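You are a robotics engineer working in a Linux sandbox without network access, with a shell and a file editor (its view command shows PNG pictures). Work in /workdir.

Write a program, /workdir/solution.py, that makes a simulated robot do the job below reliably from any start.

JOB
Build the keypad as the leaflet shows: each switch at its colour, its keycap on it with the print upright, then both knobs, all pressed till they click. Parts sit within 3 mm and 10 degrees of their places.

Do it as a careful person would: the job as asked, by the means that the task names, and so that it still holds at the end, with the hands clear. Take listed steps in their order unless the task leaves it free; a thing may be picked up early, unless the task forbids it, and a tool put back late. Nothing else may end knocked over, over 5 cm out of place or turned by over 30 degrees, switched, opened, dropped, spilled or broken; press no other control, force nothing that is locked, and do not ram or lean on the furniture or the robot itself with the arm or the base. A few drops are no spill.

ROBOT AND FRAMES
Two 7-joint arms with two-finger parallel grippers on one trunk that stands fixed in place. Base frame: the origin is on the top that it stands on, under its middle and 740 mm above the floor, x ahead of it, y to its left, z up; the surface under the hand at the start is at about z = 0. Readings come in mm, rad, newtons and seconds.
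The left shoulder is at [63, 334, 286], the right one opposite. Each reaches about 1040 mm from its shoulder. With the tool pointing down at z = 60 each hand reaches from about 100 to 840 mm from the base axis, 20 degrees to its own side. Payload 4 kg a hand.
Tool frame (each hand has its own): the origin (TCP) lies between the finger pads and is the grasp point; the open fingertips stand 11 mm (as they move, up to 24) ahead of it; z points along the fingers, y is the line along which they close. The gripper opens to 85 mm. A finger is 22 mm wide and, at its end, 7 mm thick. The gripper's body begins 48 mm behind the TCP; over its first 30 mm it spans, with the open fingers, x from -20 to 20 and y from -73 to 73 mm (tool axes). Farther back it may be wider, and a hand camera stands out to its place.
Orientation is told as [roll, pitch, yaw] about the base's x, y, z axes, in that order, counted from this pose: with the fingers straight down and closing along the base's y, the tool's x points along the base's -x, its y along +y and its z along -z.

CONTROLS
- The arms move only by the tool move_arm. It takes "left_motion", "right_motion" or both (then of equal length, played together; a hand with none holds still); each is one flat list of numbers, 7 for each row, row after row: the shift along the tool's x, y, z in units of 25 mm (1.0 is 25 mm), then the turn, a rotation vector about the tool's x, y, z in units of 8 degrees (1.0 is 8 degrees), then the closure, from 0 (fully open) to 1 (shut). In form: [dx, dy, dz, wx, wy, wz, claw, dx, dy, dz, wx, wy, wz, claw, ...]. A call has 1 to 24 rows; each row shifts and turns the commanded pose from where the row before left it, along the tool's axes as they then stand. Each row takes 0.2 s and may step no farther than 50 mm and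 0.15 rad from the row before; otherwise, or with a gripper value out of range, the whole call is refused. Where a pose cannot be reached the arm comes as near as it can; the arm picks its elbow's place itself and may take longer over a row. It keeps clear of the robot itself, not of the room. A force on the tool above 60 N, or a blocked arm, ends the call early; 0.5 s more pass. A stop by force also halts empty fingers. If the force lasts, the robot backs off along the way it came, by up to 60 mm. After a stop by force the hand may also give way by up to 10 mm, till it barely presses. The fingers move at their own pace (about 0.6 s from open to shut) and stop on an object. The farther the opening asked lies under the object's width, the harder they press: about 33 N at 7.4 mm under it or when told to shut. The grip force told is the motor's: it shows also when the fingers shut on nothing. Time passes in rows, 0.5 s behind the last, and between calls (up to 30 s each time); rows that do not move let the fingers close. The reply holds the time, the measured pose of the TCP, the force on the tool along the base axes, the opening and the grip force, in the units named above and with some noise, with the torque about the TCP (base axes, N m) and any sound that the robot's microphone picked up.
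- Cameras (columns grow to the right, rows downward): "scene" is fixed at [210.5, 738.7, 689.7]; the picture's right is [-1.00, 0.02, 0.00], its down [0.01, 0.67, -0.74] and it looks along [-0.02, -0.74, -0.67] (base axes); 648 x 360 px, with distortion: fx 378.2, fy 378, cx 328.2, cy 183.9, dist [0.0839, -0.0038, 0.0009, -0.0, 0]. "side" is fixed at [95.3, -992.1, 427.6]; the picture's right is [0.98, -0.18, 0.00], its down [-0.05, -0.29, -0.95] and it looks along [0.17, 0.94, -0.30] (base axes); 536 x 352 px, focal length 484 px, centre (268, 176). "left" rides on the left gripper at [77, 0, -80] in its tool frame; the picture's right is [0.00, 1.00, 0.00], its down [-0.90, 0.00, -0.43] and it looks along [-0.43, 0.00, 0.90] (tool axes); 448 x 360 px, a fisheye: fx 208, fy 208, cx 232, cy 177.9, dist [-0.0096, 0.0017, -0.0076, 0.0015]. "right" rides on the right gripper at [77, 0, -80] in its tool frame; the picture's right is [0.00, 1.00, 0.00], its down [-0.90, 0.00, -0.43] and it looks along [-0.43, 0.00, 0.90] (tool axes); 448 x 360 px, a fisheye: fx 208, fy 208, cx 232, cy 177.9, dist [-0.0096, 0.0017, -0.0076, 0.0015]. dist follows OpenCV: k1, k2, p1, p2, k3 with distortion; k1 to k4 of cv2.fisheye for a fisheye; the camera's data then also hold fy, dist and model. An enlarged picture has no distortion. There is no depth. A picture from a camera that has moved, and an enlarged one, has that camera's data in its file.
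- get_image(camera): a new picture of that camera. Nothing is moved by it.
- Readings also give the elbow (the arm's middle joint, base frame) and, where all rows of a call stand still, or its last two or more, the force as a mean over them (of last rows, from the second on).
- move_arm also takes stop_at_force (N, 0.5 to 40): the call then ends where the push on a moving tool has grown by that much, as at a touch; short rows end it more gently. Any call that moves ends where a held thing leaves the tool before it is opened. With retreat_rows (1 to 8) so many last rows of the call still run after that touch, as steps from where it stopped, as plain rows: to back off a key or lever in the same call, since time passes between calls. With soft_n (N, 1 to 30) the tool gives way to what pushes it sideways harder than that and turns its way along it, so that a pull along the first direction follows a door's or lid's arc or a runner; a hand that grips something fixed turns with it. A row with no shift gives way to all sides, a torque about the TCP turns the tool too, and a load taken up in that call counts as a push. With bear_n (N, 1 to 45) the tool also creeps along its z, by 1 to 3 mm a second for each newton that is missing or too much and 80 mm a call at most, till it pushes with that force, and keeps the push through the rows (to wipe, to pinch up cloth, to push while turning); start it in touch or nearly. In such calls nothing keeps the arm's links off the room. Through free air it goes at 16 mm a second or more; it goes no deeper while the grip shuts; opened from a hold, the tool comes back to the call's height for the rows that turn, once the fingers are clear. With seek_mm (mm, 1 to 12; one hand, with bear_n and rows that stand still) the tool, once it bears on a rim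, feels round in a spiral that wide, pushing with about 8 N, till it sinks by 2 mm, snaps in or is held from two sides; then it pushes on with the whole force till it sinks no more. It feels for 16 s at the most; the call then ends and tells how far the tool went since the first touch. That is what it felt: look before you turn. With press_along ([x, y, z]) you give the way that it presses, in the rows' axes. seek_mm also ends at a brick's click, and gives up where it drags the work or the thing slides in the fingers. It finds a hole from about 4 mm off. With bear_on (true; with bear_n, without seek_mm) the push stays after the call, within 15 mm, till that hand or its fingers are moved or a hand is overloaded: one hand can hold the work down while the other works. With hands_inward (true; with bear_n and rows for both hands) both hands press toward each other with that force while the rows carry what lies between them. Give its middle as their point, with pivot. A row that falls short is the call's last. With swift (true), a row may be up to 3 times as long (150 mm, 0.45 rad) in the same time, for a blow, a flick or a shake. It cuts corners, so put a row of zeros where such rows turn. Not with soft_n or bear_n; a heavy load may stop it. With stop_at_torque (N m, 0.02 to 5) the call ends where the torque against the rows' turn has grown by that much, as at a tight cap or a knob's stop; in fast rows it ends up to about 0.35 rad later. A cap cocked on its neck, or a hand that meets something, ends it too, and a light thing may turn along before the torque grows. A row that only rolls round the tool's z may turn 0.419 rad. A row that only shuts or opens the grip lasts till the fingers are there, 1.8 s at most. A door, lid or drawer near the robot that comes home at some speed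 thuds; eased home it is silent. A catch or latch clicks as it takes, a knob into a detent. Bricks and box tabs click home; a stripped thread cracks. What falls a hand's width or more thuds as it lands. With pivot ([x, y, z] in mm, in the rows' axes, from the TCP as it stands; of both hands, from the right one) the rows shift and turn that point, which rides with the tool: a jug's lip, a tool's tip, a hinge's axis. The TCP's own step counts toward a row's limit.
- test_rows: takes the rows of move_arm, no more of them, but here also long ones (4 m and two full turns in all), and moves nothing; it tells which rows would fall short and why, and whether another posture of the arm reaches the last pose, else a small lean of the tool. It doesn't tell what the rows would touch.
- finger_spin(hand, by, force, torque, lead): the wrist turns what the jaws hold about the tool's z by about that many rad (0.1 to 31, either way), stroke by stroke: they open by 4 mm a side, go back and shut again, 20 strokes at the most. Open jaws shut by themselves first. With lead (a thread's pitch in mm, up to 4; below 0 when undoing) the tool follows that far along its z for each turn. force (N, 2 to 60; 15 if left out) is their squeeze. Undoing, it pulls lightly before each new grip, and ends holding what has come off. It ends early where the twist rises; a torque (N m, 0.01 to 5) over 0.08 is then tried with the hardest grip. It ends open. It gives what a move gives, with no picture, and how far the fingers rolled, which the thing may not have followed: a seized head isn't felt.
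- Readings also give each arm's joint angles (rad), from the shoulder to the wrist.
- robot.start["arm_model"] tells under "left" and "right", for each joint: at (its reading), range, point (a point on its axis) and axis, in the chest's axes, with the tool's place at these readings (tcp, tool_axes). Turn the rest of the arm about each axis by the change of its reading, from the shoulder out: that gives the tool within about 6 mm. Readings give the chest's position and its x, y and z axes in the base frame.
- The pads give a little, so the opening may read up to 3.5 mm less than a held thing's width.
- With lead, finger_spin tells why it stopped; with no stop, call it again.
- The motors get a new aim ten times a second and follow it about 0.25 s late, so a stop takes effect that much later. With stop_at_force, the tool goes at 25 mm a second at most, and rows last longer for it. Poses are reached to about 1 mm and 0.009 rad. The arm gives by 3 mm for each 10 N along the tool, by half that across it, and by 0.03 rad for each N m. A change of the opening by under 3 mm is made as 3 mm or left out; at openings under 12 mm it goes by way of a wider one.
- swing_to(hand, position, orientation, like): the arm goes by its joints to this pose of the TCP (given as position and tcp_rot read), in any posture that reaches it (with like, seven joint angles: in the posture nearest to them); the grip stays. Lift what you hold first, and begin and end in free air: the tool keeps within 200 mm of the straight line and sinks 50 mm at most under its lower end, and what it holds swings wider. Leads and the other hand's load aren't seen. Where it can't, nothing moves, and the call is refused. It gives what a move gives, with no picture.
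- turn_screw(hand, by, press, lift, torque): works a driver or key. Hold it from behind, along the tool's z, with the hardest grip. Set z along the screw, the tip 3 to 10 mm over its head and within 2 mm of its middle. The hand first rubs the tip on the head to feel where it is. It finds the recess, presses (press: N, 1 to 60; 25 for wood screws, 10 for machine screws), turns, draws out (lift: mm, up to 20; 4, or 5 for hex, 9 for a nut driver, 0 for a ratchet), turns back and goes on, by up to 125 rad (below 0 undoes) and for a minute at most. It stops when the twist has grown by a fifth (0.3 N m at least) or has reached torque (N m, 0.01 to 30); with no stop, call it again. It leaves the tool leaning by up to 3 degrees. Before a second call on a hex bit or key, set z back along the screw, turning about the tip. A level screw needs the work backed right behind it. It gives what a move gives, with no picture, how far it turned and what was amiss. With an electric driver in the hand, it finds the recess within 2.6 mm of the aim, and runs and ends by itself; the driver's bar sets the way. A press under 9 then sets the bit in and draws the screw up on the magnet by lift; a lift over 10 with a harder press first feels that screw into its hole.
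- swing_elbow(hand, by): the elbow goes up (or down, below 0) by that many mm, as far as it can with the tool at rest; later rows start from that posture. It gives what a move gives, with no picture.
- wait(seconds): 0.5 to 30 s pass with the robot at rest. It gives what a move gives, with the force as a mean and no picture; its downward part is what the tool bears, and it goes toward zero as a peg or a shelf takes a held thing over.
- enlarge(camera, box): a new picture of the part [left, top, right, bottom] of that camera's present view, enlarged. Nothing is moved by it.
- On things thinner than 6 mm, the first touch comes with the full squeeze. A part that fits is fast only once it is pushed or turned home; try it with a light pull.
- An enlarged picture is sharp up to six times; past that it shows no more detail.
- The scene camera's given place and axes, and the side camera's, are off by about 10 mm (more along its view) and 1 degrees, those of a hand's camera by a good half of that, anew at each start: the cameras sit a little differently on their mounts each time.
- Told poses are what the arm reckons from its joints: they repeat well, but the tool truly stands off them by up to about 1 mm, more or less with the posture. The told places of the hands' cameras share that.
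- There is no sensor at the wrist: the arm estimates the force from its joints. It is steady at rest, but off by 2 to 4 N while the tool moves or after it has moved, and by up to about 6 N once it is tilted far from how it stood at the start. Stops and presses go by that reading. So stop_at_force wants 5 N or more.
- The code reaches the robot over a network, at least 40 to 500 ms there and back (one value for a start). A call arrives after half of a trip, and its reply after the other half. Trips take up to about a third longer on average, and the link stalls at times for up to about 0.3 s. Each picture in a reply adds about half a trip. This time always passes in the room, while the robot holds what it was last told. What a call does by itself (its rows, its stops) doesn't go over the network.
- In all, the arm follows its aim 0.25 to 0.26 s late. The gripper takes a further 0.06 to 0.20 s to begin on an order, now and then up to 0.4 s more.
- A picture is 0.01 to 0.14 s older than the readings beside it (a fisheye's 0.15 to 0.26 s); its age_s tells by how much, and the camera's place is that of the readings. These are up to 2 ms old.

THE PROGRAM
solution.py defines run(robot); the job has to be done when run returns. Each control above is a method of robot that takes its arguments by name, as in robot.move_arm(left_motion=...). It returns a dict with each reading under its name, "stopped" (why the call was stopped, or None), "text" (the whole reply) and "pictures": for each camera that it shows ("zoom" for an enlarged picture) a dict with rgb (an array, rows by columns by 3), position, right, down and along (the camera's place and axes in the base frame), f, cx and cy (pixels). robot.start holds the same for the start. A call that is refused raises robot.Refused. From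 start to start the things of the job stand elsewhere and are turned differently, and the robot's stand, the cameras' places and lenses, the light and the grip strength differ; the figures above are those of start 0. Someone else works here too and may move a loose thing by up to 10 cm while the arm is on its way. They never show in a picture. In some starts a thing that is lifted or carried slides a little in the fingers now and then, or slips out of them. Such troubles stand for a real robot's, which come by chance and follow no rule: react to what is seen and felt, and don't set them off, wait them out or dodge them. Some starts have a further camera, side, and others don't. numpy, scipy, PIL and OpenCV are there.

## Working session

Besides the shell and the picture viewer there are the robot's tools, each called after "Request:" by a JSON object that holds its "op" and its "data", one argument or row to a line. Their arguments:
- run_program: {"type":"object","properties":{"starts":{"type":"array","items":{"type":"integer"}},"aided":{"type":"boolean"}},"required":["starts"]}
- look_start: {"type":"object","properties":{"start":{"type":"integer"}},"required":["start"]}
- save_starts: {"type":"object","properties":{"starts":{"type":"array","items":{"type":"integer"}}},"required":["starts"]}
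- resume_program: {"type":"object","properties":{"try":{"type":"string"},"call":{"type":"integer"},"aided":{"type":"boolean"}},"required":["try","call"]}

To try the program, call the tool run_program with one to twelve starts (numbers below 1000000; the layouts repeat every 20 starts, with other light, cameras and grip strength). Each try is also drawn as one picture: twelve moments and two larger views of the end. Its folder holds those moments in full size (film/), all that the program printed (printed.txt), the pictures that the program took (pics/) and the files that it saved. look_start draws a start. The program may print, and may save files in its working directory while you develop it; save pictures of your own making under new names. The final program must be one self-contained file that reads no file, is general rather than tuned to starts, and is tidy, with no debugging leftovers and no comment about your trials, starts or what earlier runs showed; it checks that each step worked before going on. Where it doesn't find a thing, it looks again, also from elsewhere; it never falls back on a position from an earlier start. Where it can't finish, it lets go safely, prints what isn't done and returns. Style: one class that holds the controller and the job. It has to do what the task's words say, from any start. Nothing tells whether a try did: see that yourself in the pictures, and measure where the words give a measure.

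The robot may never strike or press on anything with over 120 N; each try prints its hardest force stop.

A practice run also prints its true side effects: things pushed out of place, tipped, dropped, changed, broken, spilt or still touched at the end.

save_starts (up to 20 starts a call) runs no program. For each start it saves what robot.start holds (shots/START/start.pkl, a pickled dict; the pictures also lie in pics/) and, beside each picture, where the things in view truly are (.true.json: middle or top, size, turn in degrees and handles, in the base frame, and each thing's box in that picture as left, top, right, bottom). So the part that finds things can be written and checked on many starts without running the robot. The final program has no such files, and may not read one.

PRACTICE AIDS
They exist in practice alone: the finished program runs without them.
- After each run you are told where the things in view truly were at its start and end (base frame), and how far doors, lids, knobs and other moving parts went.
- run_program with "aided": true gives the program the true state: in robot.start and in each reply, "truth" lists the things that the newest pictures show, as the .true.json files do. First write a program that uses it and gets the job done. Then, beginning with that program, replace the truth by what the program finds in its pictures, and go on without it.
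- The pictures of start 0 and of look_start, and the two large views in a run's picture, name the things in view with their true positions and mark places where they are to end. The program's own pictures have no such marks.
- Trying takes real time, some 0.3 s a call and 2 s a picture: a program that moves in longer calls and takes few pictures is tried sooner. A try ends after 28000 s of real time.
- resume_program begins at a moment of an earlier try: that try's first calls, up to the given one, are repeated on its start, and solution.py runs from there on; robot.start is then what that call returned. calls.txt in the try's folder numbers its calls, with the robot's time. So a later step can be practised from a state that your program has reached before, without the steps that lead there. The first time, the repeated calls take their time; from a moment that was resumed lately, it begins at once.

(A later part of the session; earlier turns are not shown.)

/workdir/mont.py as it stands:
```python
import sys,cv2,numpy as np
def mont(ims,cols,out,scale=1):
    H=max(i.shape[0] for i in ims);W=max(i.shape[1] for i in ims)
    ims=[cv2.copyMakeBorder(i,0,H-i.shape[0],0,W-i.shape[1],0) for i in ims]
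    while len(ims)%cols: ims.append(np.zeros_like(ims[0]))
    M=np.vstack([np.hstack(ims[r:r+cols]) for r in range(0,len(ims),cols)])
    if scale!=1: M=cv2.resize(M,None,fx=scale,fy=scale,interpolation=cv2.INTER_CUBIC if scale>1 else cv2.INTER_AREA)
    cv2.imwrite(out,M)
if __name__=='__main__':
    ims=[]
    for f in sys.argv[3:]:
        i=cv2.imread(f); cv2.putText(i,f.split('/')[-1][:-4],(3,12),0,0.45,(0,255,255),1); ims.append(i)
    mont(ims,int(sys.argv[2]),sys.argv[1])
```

```bash
cd /workdir; D=$(ls -d runs/* | tail -1); cat $D/printed.txt; python3 mont.py v/b.png 5 $(ls $D/0*.png | tail -n +3 | head -25)
```

```text
mount [ 7.56  5.63  8.05  0.45  0.08 -1.06] 0.775912676976663
 fit pre [390.28 186.93   0.93   0.12  -0.27 -28.43] 0.86
down [389.7, 186.3, 35.1] aim [390.1 186.9  35.7] F [0.3, -0.9, 0.3] w 26.3 0.1 []
grip [389.7, 186.3, 35.1] aim [390.1 186.9  35.7] F [0.3, -0.9, 0.3] w 13.7 45.1 []
lift [390.3, 186.5, 86.1] aim [390.1 186.9  85.7] F [0.9, -0.5, -0.6] w 13.7 45.0 []
 fit held [296.63  56.63  32.52   1.39  -6.21   5.02] 0.57
   in hand [  0.73   0.73 -34.48   1.57  -6.37   1.11]
 fit case [ 283.84   78.54    0.53   -0.08    0.05 -175.44] 1.0
   rel [ 0.97  1.16 18.31  1.1  -6.31  0.46]
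 fit held [294.79  57.31  29.04   4.96  -8.14   6.66] 0.56
   in hand [ -0.51   2.6  -30.44   6.29 -14.75   3.21]
 fit case [ 284.05   78.76    0.3     0.      0.16 -175.38] 0.91
   rel [-1.02  1.81 15.08  4.52 -8.32  2.06]
push6 [304.1, 56.8, 53.9] aim [304.1  56.8  53.9] F [0.7, -0.2, 2.1] w 13.7 44.5 ['stopped in row 4 (left hand): the force on the tool changed by as much as was asked; the commanded pose now li']
   rel [-0.17  0.11 10.57 -0.04  0.37 -0.  ]
push12 [303.6, 56.9, 53.7] aim [303.6  56.9  53.7] F [-0.2, 0.1, 0.5] w 13.7 45.0 ['stopped in row 6 (left hand): the force on the tool changed by as much as was asked; the commanded pose now li']
   rel [-0.41  0.15 10.3  -0.25 -0.13 -0.07]
push20 [303.9, 56.6, 53.8] aim [303.9  56.6  53.8] F [0.2, -0.6, 1.9] w 13.7 44.8 ['stopped in row 10 (left hand): the force on the tool changed by as much as was asked; the commanded pose now l']
   rel [-0.24 -0.01 10.42  0.05  0.08 -0.15]
push30 [303.7, 56.6, 53.6] aim [303.7  56.6  53.6] F [0.6, 0.1, 1.2] w 13.7 45.2 ['stopped in row 14 (left hand): the force on the tool changed by as much as was asked; the commanded pose now l']
   rel [-0.44  0.03 10.22  0.05  0.08 -0.26]
push40 [303.4, 56.6, 52.9] aim [303.4  56.6  52.9] F [0.4, -0.2, 0.8] w 13.7 45.0 ['stopped in row 18 (left hand): the force on the tool changed by as much as was asked; the commanded pose now l']
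   rel [-0.74 -0.03  9.52  0.05  0.08  0.26]
 fit in [296.97  55.11  13.27   0.46  -2.49   4.59] 0.42
   rel [ 0.98 -0.59 -0.69  0.25 -2.5  -0.03]
open [304.5, 56.6, 53.0] aim [303.4  56.6  52.9] F [0.5, -0.1, 0.3] w 24.5 0.1 []
 fit in [295.72  54.49  18.7   -5.72  -1.21   7.17] 0.64
   rel [-0.32 -1.09  4.75 -5.87 -0.97  2.56]
 fit pre [412.61 -14.71   1.67   0.23  -0.93 -28.4 ] 0.91
down [413.1, -14.3, 29.1] aim [412.2 -14.7  28.5] F [1.4, 0.1, 0.3] w 28.4 0.1 []
grip [413.1, -14.3, 29.1] aim [412.2 -14.7  28.5] F [1.4, 0.2, 0.4] w 15.8 45.2 []
lift [413.4, -14.4, 78.8] aim [412.2 -14.7  78.5] F [0.4, -0.4, 0.3] w 15.8 44.7 []
 fit held [296.49  56.7   42.92   0.48   2.36   4.93] 0.86
   in hand [ -0.24  -0.04 -27.98   0.8    1.54   0.12]
 fit case [ 283.71   78.85    0.18   -0.09    0.12 -175.4 ] 1.0
   rel [ 0.92  0.95 14.78  0.49  2.29  0.32]
 fit held [293.99  56.56  40.26  -0.49  -2.7    4.9 ] 0.68
   in hand [ -2.75   1.06 -23.07   0.2   -1.18   0.09]
 fit case [ 283.78   78.76    0.51   -0.1     0.13 -175.4 ] 0.99
   rel [-1.65  1.11 11.79 -0.68 -2.74  0.3 ]
OFF [299.03608515  54.84591225  57.46621009] [297.9, 55.5, 62.4] None
push6 [299.0, 54.6, 62.9] aim [299.   54.6  62.9] F [1.2, -0.3, 2.1] w 15.8 44.3 ['stopped in row 5 (left hand): the force on the tool changed by as much as was asked; the commanded pose now li']
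   rel [-0.17 -0.19 11.45  0.12  0.24  0.18]
push12 [299.7, 54.7, 63.0] aim [299.7  54.7  63. ] F [0.1, 0.3, 0.3] w 15.8 44.7 ['stopped in row 6 (left hand): the force on the tool changed by as much as was asked; the commanded pose now li']
   rel [ 0.75 -0.18 11.52  0.01 -0.27  0.07]
push20 [299.5, 52.7, 57.6] aim [299.5  52.7  57.6] F [1.8, -1.4, 1.4] w 15.8 44.5 ['heard: snap', 'stopped in row 16 (left hand): the force on the tool changed by as much as was asked; the commanded pose now l']
   rel [ 0.39 -2.2   6.12 -0.05 -0.27  0.18]
push30 [300.4, 53.7, 57.7] aim [300.4  53.7  57.7] F [1.8, -1.6, 1.7] w 15.8 44.8 ['stopped in row 15 (left hand): the force on the tool changed by as much as was asked; the commanded pose now l']
   rel [ 1.33 -1.4   6.22 -0.4  -0.16 -0.1 ]
push40 [300.5, 54.2, 57.4] aim [300.5  54.2  57.4] F [0.1, -2.1, 1.6] w 15.8 44.4 ['stopped in row 20 (left hand): the force on the tool changed by as much as was asked; the commanded pose now l']
   rel [ 1.26 -0.73  5.96  0.01  0.36 -0.28]
open [299.4, 55.2, 56.8] aim [300.5  54.2  57.4] F [1.4, -0.4, -0.1] w 25.6 0.1 []
 fit in [295.02  53.86  29.33   1.42  -4.84   3.85] 0.47
   rel [-0.83 -1.68  0.87  1.14 -4.96 -0.75]
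 fit case [ 282.43   78.13    0.04   -0.03    0.1  -174.91] 0.52
OFF [210.79599409  95.90811516  97.65915654] [214.6, 89.2, 99.6] None
 fit case [ 282.2    78.45    0.47   -0.13    0.2  -174.96] 0.53
 fit case [ 283.01   78.06    0.45   -0.04    0.24 -174.87] 0.51
```

View /workdir/v/b.png

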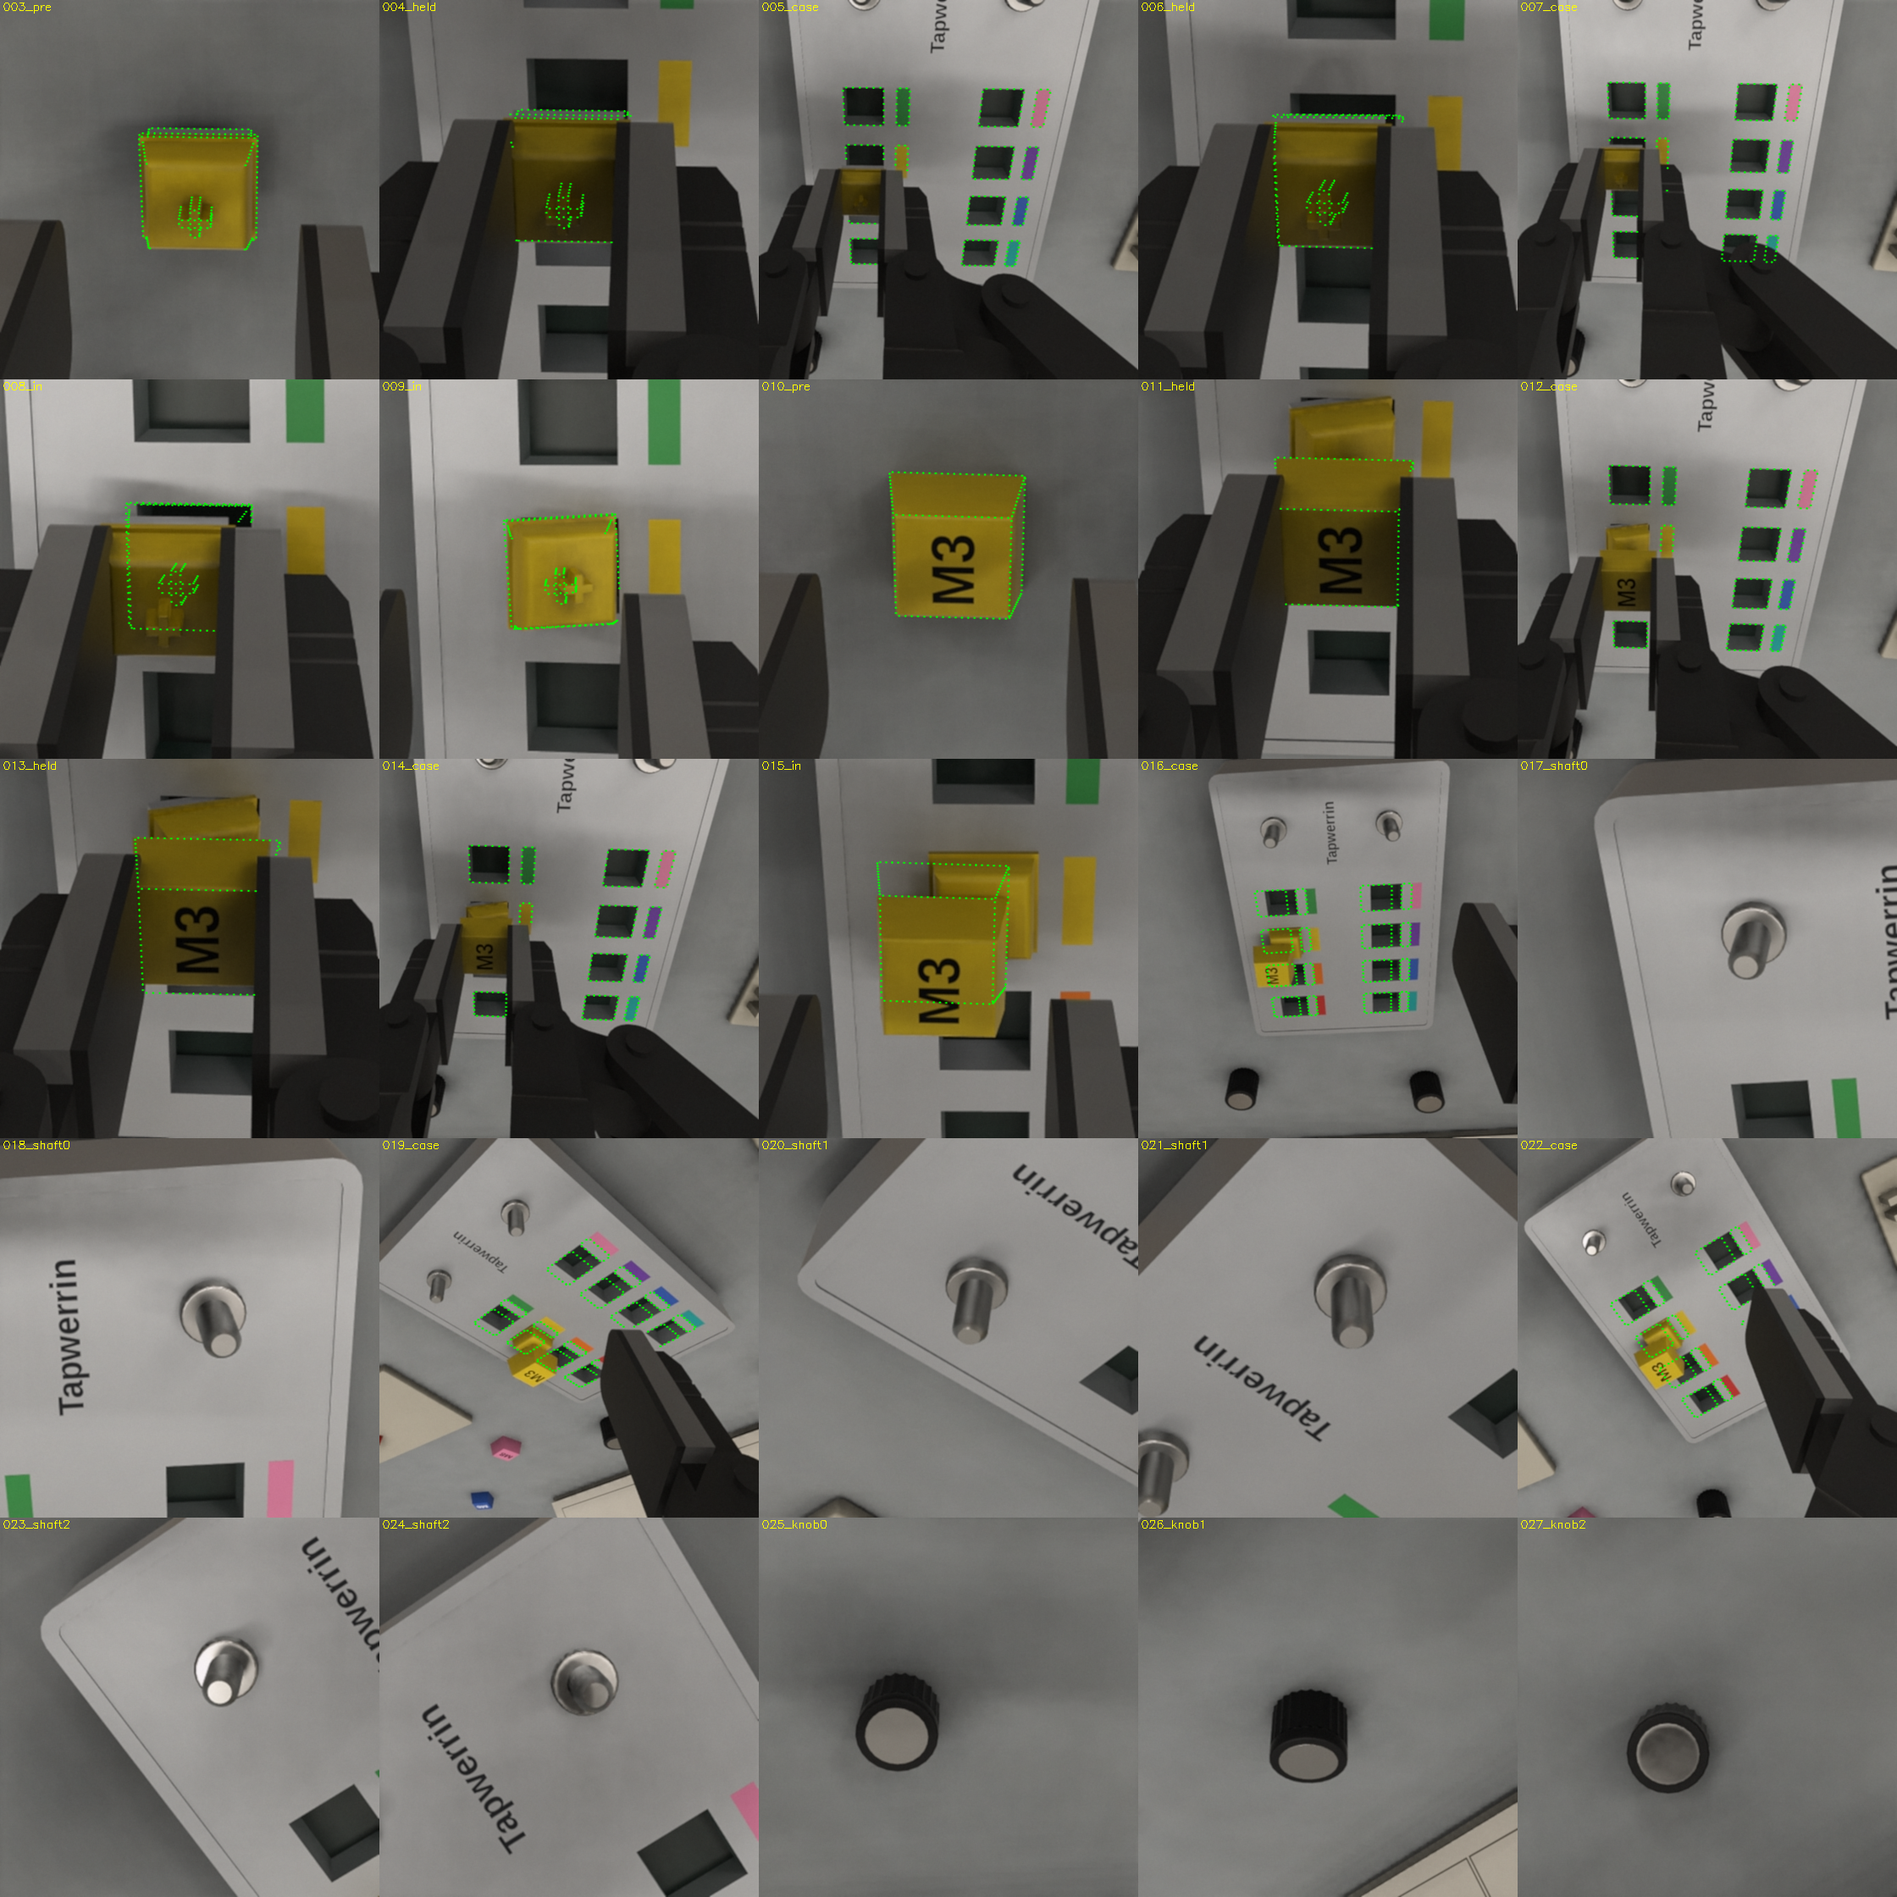

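```bash
cd /workdir && ls && cat src/head.py src/a_geom.py src/b_model.py src/c_fit.py
```

```text
base.py
dv.py
exp1.py
exp_common.py
g3.py
g4.py
g_.py
geo1.py
geo2.py
mont.py
pics
runs
shots
solution.py
src
start0
truth.py
v
vis.py
from itertools import combinations, product
from types import SimpleNamespace as Record

import cv2
import numpy as np
from numpy.linalg import inv, norm
from scipy.spatial import ConvexHull, cKDTree
from scipy.spatial.transform import Rotation

UP = np.array([0.0, 0.0, 1.0])
def turn(vector):
    return Rotation.from_rotvec(vector).as_matrix()


def about(axis, degrees):
    return turn(np.eye(3)["xyz".index(axis)] * np.radians(degrees))


def pose(rotation=np.eye(3), position=(0, 0, 0)):
    frame = np.eye(4)
    frame[:3, :3], frame[:3, 3] = rotation, position
    return frame


def shift(x=0.0, y=0.0, z=0.0):
    return pose(position=(x, y, z))


def apply(frame, points):
    return np.asarray(points, float) @ frame[:3, :3].T + frame[:3, 3]


def unit(vectors):
    vectors = np.asarray(vectors, float)
    return vectors / (norm(vectors, axis=-1, keepdims=True) + 1e-12)


def angle(a, b):
    """Degrees between two directions."""
    return np.degrees(np.arccos(np.clip((unit(a) * unit(b)).sum(-1), -1, 1)))


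def twist(a, b):
    """Degrees between the orientations of two frames."""
    return np.degrees(np.arccos(np.clip((np.trace(a[:3, :3].T @ b[:3, :3]) - 1) / 2, -1, 1)))


def gap(a, b):
    return norm(a[:3, 3] - b[:3, 3])


def square(half_x, half_y, z, at=(0, 0)):
    return [(at[0] + sx * half_x, at[1] + sy * half_y, z) for sx, sy in ((1, 1), (-1, 1), (-1, -1), (1, -1))]


def circle(radius, z, at=(0, 0), sides=32):
    angles = np.arange(sides) * 2 * np.pi / sides
    return [(at[0] + radius * np.cos(a), at[1] + radius * np.sin(a), z) for a in angles]


def rounded(half_x, half_y, radius, z, steps=4):
    corners = []
    for quarter, (x, y, _) in enumerate(square(half_x - radius, half_y - radius, z)):
        for a in (quarter + np.linspace(0, 1, steps)) * np.pi / 2:
            corners.append((x + radius * np.cos(a), y + radius * np.sin(a), z))
    return corners


def solid(*rings):
    """The convex body round some points: its corners, face planes and edges."""
    points = np.vstack(rings).astype(float)
    hull = ConvexHull(points)
    edges = []
    for i, (face, neighbours) in enumerate(zip(hull.simplices, hull.neighbors)):
        for k, j in enumerate(neighbours):
            first, second = hull.equations[i, :3], hull.equations[j, :3]
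            if j > i and first @ second < 0.9999:
                edges.append((*points[np.delete(face, k)], first, second))
    return Record(corners=points[hull.vertices], planes=np.unique(hull.equations.round(6), axis=0), edges=edges)


def shape(solids, outlines=(), spacing=1.0):
    """A model to fit: points along its edges, each with its direction and the normals on either side."""
    edges = [edge for body in solids for edge in body.edges]
    for outline in outlines:
        outline = np.array(outline, float)
        edges += [(a, b, UP, UP) for a, b in zip(outline, np.roll(outline, -1, 0))]
    marks = []
    for a, b, first, second in edges:
        count = max(1, round(norm(b - a) / spacing))
        marks += [(a + (b - a) * (k + 0.5) / count, unit(b - a), first, second) for k in range(count)]
    corners = np.vstack([body.corners for body in solids]) if solids else np.zeros((0, 3))
    return Record(solids=solids, marks=np.array(marks), corners=corners)


def planes_at(frame, solids):
    return [body.planes @ inv(frame) for body in solids]


def hidden(points, eye, planes, slack=0.12):
    """Which sight lines from the eye to the points pass through a convex body."""
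    start = points @ planes[:, :3].T + planes[:, 3] + slack
    rate = planes[:, :3] @ eye + planes[:, 3] + slack - start
    crossing = -start / np.where(abs(rate) < 1e-9, 1e-9, rate)
    enter = np.where(rate <= -1e-9, crossing, 0).max(-1)
    leave = np.where(rate > -1e-9, crossing, 1).min(-1)
    return np.maximum(enter, 0) < np.minimum(leave, 1)
def tip_reach(opening):
    """How far the fingertips stand ahead of the TCP."""
    return np.interp(opening, [16, 28, 40, 60, 85], [24.3, 23.7, 22.5, 19.0, 10.9])


def pad_solids(opening):
    tip = tip_reach(opening)
    profile = [(x, tip - 11 + y) for x, y, _ in rounded(11, 11, 4.7, 0, 5)[:10]] + [(-11, tip - 37.5), (11, tip - 37.5)]
    return [solid([(x, side * (opening / 2 + y), z) for x, z in profile for y in layer])
            for side in (-1, 1) for layer in ((0, 1.4), (1.4, 6.6))]


def frustum(*levels):
    return solid(*[square(half, half, z) for half, z in levels])


def barrel(*levels, at=(0, 0)):
    return solid(*[circle(radius, z, at) for radius, z in levels])


MOUNT = pose(about("y", -25.5) @ about("z", 90), (77, 0, -80.3))
DOWN = np.diag([-1.0, 1.0, -1.0])
COLOURS = ("red", "orange", "yellow", "green", "teal", "blue", "purple", "pink")
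PLATE = 22.0
HOLES = dict(zip(COLOURS, [(x, y) for y in (24, -24) for x in (-54, -32, -10, 12)]))
BARS = {colour: (x, y - 13.75) for colour, (x, y) in HOLES.items()}
SHAFTS = ((50, 24), (50, -24))

SWITCH = shape([frustum((7.8, 8.3), (7.8, 9.35)),
                frustum((7.45, 8.8), (6.48, 14.0), (6.15, 14.5), (5.6, 14.72)),
                solid(square(2, 0.55, 14), square(2, 0.55, 18.45)),
                solid(square(0.55, 2, 14), square(0.55, 2, 18.45)),
                frustum((5.9, 3.35), (6.93, 4.9), (6.93, 8.8)),
                barrel((1.95, 0), (1.95, 4))], spacing=0.8)
CAP = shape([frustum((9, 0), (7.4, 9.3))], spacing=0.8)
KNOB = shape([barrel((10, 0), (10, 15), (9, 16))], [circle(7.5, 16.01)], spacing=0.8)
FACE = shape([], [square(7.05, 7.05, PLATE, at) for at in HOLES.values()]
             + [square(7, 2.25, PLATE, at) for at in BARS.values()], spacing=2.5)
def project(view, points):
    """Pixels and depths of base-frame points."""
    local = apply(inv(view.camera), points)
    depth = np.maximum(local[..., 2], 1e-3)
    return local[..., :2] / depth[..., None] * view.f + view.centre, depth


def sight(view, pixels):
    pixels = (np.asarray(pixels, float) - view.centre) / view.f
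    return unit(np.concatenate([pixels, np.ones_like(pixels[..., :1])], -1) @ view.camera[:3, :3].T)


def at_height(eye, rays, z):
    return eye + rays * (z - eye[2]) / rays[..., 2:]


def sample(image, pixels):
    pixels = np.asarray(pixels, np.float32)
    return cv2.remap(image, pixels[..., 0], pixels[..., 1], cv2.INTER_LINEAR, borderMode=cv2.BORDER_REPLICATE)


def visible_marks(view, model, frame, screens=()):
    """The model's edge points that show in a view, with their pixels and the directions across their edges."""
    marks = model.marks
    eye = apply(inv(frame), view.camera[:3, 3])
    towards = unit(eye - marks[:, 0])
    first, second = (towards * marks[:, 2]).sum(1), (towards * marks[:, 3]).sum(1)
    bend = (marks[:, 2] * marks[:, 3]).sum(1)
    marks = marks[(np.maximum(first, second) > 0.03) & ((first * second < 0) | (bend < 0.6) | (bend > 0.9999))]
    for body in model.solids:
        marks = marks[~hidden(marks[:, 0], eye, body.planes)]
    for planes in [*view.screens, *screens]:
        marks = marks[~hidden(marks[:, 0], eye, planes @ frame, slack=-0.5)]
    pixels, depth = project(view, apply(frame, marks[:, 0]))
    along = unit(project(view, apply(frame, marks[:, 0] + 0.1 * marks[:, 1]))[0] - pixels)
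    inside = (depth > 20) & (pixels > 4).all(1) & (pixels < np.array(view.light.shape[1::-1]) - 5).all(1)
    return marks[inside, 0], pixels[inside], along[inside, ::-1] * [1, -1], depth[inside]


def find_edges(view, pixels, across, reach):
    """How far across each point the picture's edge lies (pixels), and how strong it is."""
    steps = np.arange(-np.ceil(reach) - 1.25, np.ceil(reach) + 1.3, 0.5)
    line = pixels[:, None] + steps[:, None] * across[:, None]
    along = across[:, None, ::-1] * [1.5, -1.5]
    profile = sum(sample(view.light, line + k * along) for k in (-1, 0, 1)) / 3
    slope = norm(profile[:, 3:] - profile[:, :-3], axis=2)
    steps = (steps[3:] + steps[:-3]) / 2
    peaks = (slope[:, 1:-1] >= slope[:, 2:]) & (slope[:, 1:-1] >= slope[:, :-2])
    best = (np.sqrt(slope[:, 1:-1]) * peaks * np.exp(-0.5 * (steps[1:-1] / reach) ** 2)).argmax(1) + 1
    rows = np.arange(len(pixels))
    before, peak, after = (slope[rows, best + k] for k in (-1, 0, 1))
    fraction = np.clip(0.5 * (before - after) / np.minimum(before - 2 * peak + after, -1e-6), -1, 1)
    strength = peak * peaks[rows, best - 1] / (profile.mean((1, 2)) + 0.08)
    return steps[best] + 0.5 * fraction, strength


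def fit_pose(views, model, frame, reaches, spread=(3, 3, 3, 15, 15, 15), screens=()):
    """Moves a model till its edges lie on the pictures' edges.

    reaches are the search widths in mm, round by round; spread is the doubt about the first guess in mm and
    degrees along the model's axes. Returns the pose and the share of the model's edges that were found.
    """
    guess, share = frame, 0.0
    doubt = np.r_[spread[:3], np.radians(spread[3:])]
    for reach in reaches:
        found = []
        for view in views:
            points, pixels, across, depth = visible_marks(view, model, frame, screens)
            if len(points) > 5:
                grain = np.median(depth) / view.f
                offset, strength = find_edges(view, pixels, across, max(reach / grain, 1.5))
                weight = np.clip(strength / 0.15, 0, 1) ** 2
                found.append((view, points, across, (pixels * across).sum(1) + offset, weight, grain))
        if not found:
            return frame, 0.0
        for _ in range(3):
            change = inv(guess) @ frame
            normal = np.diag(doubt ** -2)
            pull = -np.r_[change[:3, 3], Rotation.from_matrix(change[:3, :3]).as_rotvec()] / doubt ** 2
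            agree = []
            for view, points, across, line, weight, grain in found:
                relative = inv(view.camera) @ frame
                local = apply(relative, points)
                flat = local[:, :2] / local[:, 2:]
                miss = (((flat * view.f + view.centre) * across).sum(1) - line) * grain
                rate = np.c_[across, -(across * flat).sum(1)] * (view.f * grain / local[:, 2:]) @ relative[:3, :3]
                rate = np.c_[rate, np.cross(points, rate)]
                noise = 0.08 + 0.4 * grain
                trust = weight / (1 + (miss / max(noise, reach / 4)) ** 2) / (2 * noise) ** 2
                normal += rate.T @ (rate * trust[:, None])
                pull -= rate.T @ (trust * miss)
                agree.append(np.sqrt(weight) * np.exp(-0.5 * (miss / (1.5 * noise)) ** 2))
            step = np.linalg.solve(normal, pull)
            frame = frame @ pose(turn(step[3:]), step[:3])
        share = float(np.concatenate(agree).mean())
    return frame, share


def find_mount(views, pads):
    """The true place of a hand camera on its tool, from pictures of the finger pads."""
    views = [Record(**{**vars(view), "camera": MOUNT, "screens": ()}) for view in views]
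    grid = np.stack(np.meshgrid(*[np.arange(-14, 14.1, 1.0)] * 3), -1).reshape(-1, 3)
    score = np.zeros(len(grid))
    for view in views:
        points, _, across, _ = visible_marks(view, pads, np.eye(4))
        soft = cv2.GaussianBlur(view.light.mean(2), (0, 0), 2.5)
        slope = np.dstack([cv2.Sobel(soft, cv2.CV_32F, *order) / (soft + 0.1) for order in ((1, 0), (0, 1))])
        seen = sample(slope, project(view, points[::2] + grid[:, None])[0])
        score += np.minimum(abs((seen * across[::2]).sum(2)), 0.5).sum(1)
    frame, share = fit_pose(views, pads, shift(*grid[score.argmax()]), (1.5, 1, 0.7, 0.5, 0.4, 0.3),
                            (5, 5, 5, 0.8, 0.8, 0.8))
    return inv(frame) @ MOUNT, share
```

```bash
cd /workdir && cat exp_common.py exp1.py dv.py truth.py mont.py
```

```text
import pickle
class Ex:
    def __init__(s,robot):
        s.robot=robot; s.state=robot.start; s.n=0
        s.aim={h:s.tool(h) for h in('left','right')}; s.opening={h:85. for h in s.aim}; s.mount={h:MOUNT for h in s.aim}
    def tool(s,h): return pose(Rotation.from_euler('xyz',s.state[h+'_tcp_rot']).as_matrix()@DOWN,s.state[h+'_position'])
    def send(s,h,frames,**k):
        for i in range(0,len(frames),24):
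            rows=[];prev=s.aim[h]
            for f in frames[i:i+24]:
                d=inv(prev)@f; prev=f
                rows+=[*d[:3,3]/25,*np.degrees(Rotation.from_matrix(d[:3,:3]).as_rotvec())/8,1-s.opening[h]/85]
            s.state=s.robot.move_arm(**{h+'_motion':[float(v) for v in rows]},**k)
            s.aim[h]=prev
            if s.state['stopped'] or (i+24>=len(frames) and (gap(prev,s.tool(h))>3 or twist(prev,s.tool(h))>2)):
                if not k: print('OFF',prev[:3,3],s.state[h+'_position'],s.state['stopped'])
                s.aim[h]=s.tool(h); break
    def line(s,h,goal,step=40,still=1):
        a=s.aim[h]; n=max(1,int(np.ceil(max(gap(a,goal)/step,twist(a,goal)/7.5))))
        rv=Rotation.from_matrix(a[:3,:3].T@goal[:3,:3]).as_rotvec()
        return [pose(a[:3,:3]@turn(rv*t),a[:3,3]*(1-t)+goal[:3,3]*t) for t in np.arange(1,n+1)/n]+[goal]*still
    def go(s,h,goal,step=40,still=1,**k): s.send(h,s.line(h,goal,step,still),**k)
    def grip(s,h,w): s.opening[h]=w; s.send(h,[s.aim[h]])
    def show(s,h,tag):
        L=s.state; extra=[l for l in L['text'].split('\n') if not l.startswith(('left_','right_','chest','time','left j','right j','truth'))]
        print(tag,L[h+'_position'],'aim',s.aim[h][:3,3].round(1),'F',L[h+'_force'],'w',L[h+'_grip_width'],L[h+'_grip_force'],[e[:110] for e in extra])
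    def look(s,h,P,size,name=''):
        tool=s.tool(h); cam=tool@s.mount[h]; q=apply(inv(cam),P); th=np.arctan2(norm(q[:2]),q[2]); u=np.array([232,178])+208*th*unit(q[:2]); r=max(37,size/2*208/norm(q))
        u=np.clip(u,r,[448-r,360-r])
        p=s.robot.enlarge(camera=h,box=[int(round(v)) for v in(*(u-r),*(u+r))])['pictures']['zoom']
        w=s.state[h+'_grip_width']
        v=Record(camera=cam,tool=tool,f=p['f'],centre=np.array([p['cx'],p['cy']]),rgb=p['rgb'],light=cv2.GaussianBlur((p['rgb'].astype(np.float32)/255)**1.6,(0,0),0.7),screens=planes_at(tool,pad_solids(w)),opening=w)
        s.n+=1; v.name='%03d_%s'%(s.n,name); cv2.imwrite(v.name+'.png',p['rgb'][:,:,::-1]); pickle.dump({**vars(v),'light':None},open(v.name+'.pkl','wb')); return v
    def draw(s,v,model,T,screens=()):
        im=cv2.imread(v.name+'.png')
        for u in visible_marks(v,model,T,screens)[1]: cv2.circle(im,tuple((u*16).astype(int)),10,(0,255,0),-1,cv2.LINE_AA,4)
        cv2.imwrite(v.name+'.png',im)
    def calib(s,h):
        T=s.tool(h); vs=[s.look(h,apply(T,[0,sg*45,-8]),65,'cal') for sg in(-1,1)]
        s.mount[h],sh=find_mount(vs,shape(pad_solids(vs[0].opening))); print('mount',p6(inv(MOUNT)@s.mount[h]),sh)
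def p6(T): return np.r_[T[:3,3],np.degrees(Rotation.from_matrix(T[:3,:3]).as_rotvec())].round(2)
np.set_printoptions(suppress=True,linewidth=200)
def tdown(yaw,p,pitch=0): return pose(about('z',yaw)@about('y',pitch)@DOWN,p)
def fitm(x,v,model,T,tag,reaches=(2,1.3,.8,.5,.3),spread=(2,2,2,4,4,4),screens=()):
    T,sh=fit_pose([v],model,T,reaches,spread,screens); x.draw(v,model,T,screens); print(' fit',tag,p6(T),round(sh,2)); return T
def run(robot):
    x=Ex(robot); h='left'; T={t['name']:t for t in robot.start['truth']}
    x.go('right',tdown(0,(350,-400,330)))
    x.go(h,tdown(0,(380,150,150))); x.calib(h); x.grip(h,26)
    c=T['keypad case']; case=pose(about('z',c['yaw']),c['centre'][:2]+[0])
    def pick(model,P,tipz,close):
        G=P@pose(DOWN,(0,0,tipz+24.3))
        x.go(h,shift(z=60)@G); x.go(h,shift(z=22)@G)
        P=fitm(x,x.look(h,apply(P,[0,0,9]),45,'pre'),model,P,'pre')
        yaw=np.degrees(np.arctan2(P[1,0],P[0,0])); G=tdown(yaw,apply(P,[0,0,tipz+24.3]))
        x.go(h,shift(z=10)@G); x.go(h,G,step=3,stop_at_force=8); x.show(h,'down'); x.grip(h,close); x.show(h,'grip')
        held=inv(x.tool(h))@P
        x.go(h,shift(z=50)@G); x.show(h,'lift')
        return held
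    def hover(model,held,target,case,up,scr):
        x.go(h,shift(z=35)@target@inv(held))
        for u in (up+8,up):
            x.go(h,shift(z=u)@target@inv(held))
            P=fitm(x,x.look(h,apply(x.tool(h)@held,[0,0,9]),45,'held'),model,x.tool(h)@held,'held'); held=inv(x.tool(h))@P; print('   in hand',p6(pose(DOWN)@held))
            s2=scr(case)+planes_at(P,model.solids)
            c2=fitm(x,x.look(h,apply(case,[-15,0,22]),120,'case'),FACE,case,'case',screens=s2); target=c2@inv(case)@target; case=c2
            print('   rel',p6(inv(target)@P))
        return held,target,case
    def push(held,target,extra,forces):
        for F in forces:
            x.go(h,shift(z=-extra)@target@inv(held),step=1,stop_at_force=F,still=0); x.show(h,'push%d'%F); print('   rel',p6(inv(target)@x.tool(h)@held))
            if 'click' in x.state['text']: break
    t=T['yellow key switch']; P=pose(about('z',t['yaw']-90),t['centre'][:2]+[0])
    held=pick(SWITCH,P,10.5,0)
    target=case@pose(about('z',180),(*HOLES['yellow'],PLATE-8.3))
    held,target,case=hover(SWITCH,held,target,case,11,lambda c:[])
    x.go(h,shift(z=9)@target@inv(held))
    push(held,target,12,(6,12,20,30,40))
    P=fitm(x,x.look(h,apply(target,[0,0,9]),45,'in'),SWITCH,target,'in'); print('   rel',p6(inv(target)@P))
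    x.grip(h,24); x.show(h,'open'); x.go(h,shift(z=25)@x.aim[h])
    P=fitm(x,x.look(h,apply(target,[0,0,9]),45,'in'),SWITCH,target,'in'); print('   rel',p6(inv(target)@P))
    sw=inv(case)@target
    x.go(h,shift(z=30)@x.aim[h]); x.grip(h,28)
    t=T['yellow keycap']; P=pose(about('z',t['yaw']+180),t['centre'][:2]+[0])
    held=pick(CAP,P,2.5,0)
    target=case@pose(about('z',180),(*HOLES['yellow'],PLATE+6))
    held,target,case=hover(CAP,held,target,case,7,lambda c:planes_at(c@sw,SWITCH.solids))
    x.go(h,shift(z=6)@target@inv(held))
    push(held,target,16,(6,12,20,30,40))
    x.grip(h,26); x.show(h,'open'); x.go(h,shift(z=25)@x.aim[h])
    P=fitm(x,x.look(h,apply(target,[0,0,5]),45,'in'),CAP,target,'in',(3,2,1.3,.8,.5,.3),(.5,.5,4,2,2,2)); print('   rel',p6(inv(target)@P))
    x.go(h,shift(z=40)@x.aim[h]); x.grip(h,85)
    for k,(yaw,pitch) in enumerate(((0,0),(-60,-20),(-30,10))):
        F=tdown(yaw,(0,0,0),pitch); F[:3,3]=apply(case,[50,0,25])-apply(F@x.mount[h],[0,0,170])
        x.go(h,F); v=x.look(h,apply(case,[0,0,22]),150,'case'); case=fitm(x,v,FACE,case,'case'); pickle.dump(case,open('case%d.pk'%k,'wb'))
        for a in SHAFTS: x.look(h,apply(case,[*a,29]),45,'shaft%d'%k)
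    x.go(h,tdown(0,(400,80,130)))
    for k,(yaw,pitch) in enumerate(((0,0),(-50,-25),(-30,15))):
        F=tdown(yaw,(0,0,0),pitch); F[:3,3]=np.array([425,40,8])-apply(F@x.mount[h],[0,0,180])
        x.go(h,F); x.look(h,[425,40,8],90,'knob%d'%k)
    x.go(h,tdown(0,(400,80,200)))
import pickle,glob,sys
exec(open('src/head.py').read()); exec(open('src/a_geom.py').read()); exec(open('src/c_fit.py').read())
from base import rpy2R
from mont import mont
MOUNT=pose(about('y',-25.5)@about('z',90),(77,0,-80.3))
def tip(w): return np.interp(w,[0,16,28,40,60,85],[24.3,24.3,23.7,22.5,19.0,10.9])
def pads(w):
    t=tip(w); out=[]
    prof=[(x,t-11+y) for x,y,_ in rounded(11,11,4.7,0,5)[:10]]+[(-11,t-37.5),(11,t-37.5)]
    for sg in (-1,1):
        for a,b in ((0,6.6),):
            out.append(solid([(x,sg*(w/2+d),z) for x,z in prof for d in (a,b)]))
    return out
def mkview(p,mount,tool=None):
    h=p.get('hand','left')
    if tool is None:
        tool=pose(rpy2R(p['last'][h+'_tcp_rot']),p['last'][h+'_position']) if 'last' in p else pose(Rotation.from_matrix(np.array([p['right'],p['down'],p['along']]).T).as_matrix(),p['position'])@inv(MOUNT)
    return Record(camera=tool@mount,tool=tool,f=p['f'],centre=np.array([p['cx'],p['cy']]),rgb=p['rgb'],light=cv2.GaussianBlur((p['rgb'].astype(np.float32)/255)**1.6,(0,0),0.7),screens=())
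def ld(f): return pickle.load(open(f,'rb'))
def draw(v,model,T,im=None,col=(0,255,0),screens=()):
    im=v.rgb[:,:,::-1].copy() if im is None else im
    for u in visible_marks(v,model,T,screens)[1]: cv2.circle(im,tuple((u*16).astype(int)),12,col,-1,cv2.LINE_AA,4)
    return im
def p6(T): return np.r_[T[:3,3],np.degrees(Rotation.from_matrix(T[:3,:3]).as_rotvec())].round(2)
import json,glob
def truth(s):
    T={}
    for f in glob.glob(f'shots/{s}/pics/*.true.json'):
        for t in json.load(open(f))['things']:
            T[t['name']]=t
    return T
if __name__=='__main__':
    import pickle
    for s in range(20):
        T=truth(s)
        d=pickle.load(open(f'shots/{s}/start.pkl','rb'))
        print('==',s,d['left_position'],d['left_tcp_rot'],d['right_position'],d['right_tcp_rot'], d['chest position'], d['chest axes'][0],list(d['pictures']))
        print('; '.join(f"{n.replace(' key switch','S').replace(' keycap','C')} {[int(x) for x in t['centre']]} y{int(t['yaw'])}"+(f" T{t['tilt']}" if t['tilt'] else '') for n,t in sorted(T.items(), key=lambda a:a[0].split()[1:])))
import sys,cv2,numpy as np
def mont(ims,cols,out,scale=1):
    H=max(i.shape[0] for i in ims);W=max(i.shape[1] for i in ims)
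    ims=[cv2.copyMakeBorder(i,0,H-i.shape[0],0,W-i.shape[1],0) for i in ims]
    while len(ims)%cols: ims.append(np.zeros_like(ims[0]))
    M=np.vstack([np.hstack(ims[r:r+cols]) for r in range(0,len(ims),cols)])
    if scale!=1: M=cv2.resize(M,None,fx=scale,fy=scale,interpolation=cv2.INTER_CUBIC if scale>1 else cv2.INTER_AREA)
    cv2.imwrite(out,M)
if __name__=='__main__':
    ims=[]
    for f in sys.argv[3:]:
        i=cv2.imread(f); cv2.putText(i,f.split('/')[-1][:-4],(3,12),0,0.45,(0,255,255),1); ims.append(i)
    mont(ims,int(sys.argv[2]),sys.argv[1])
```

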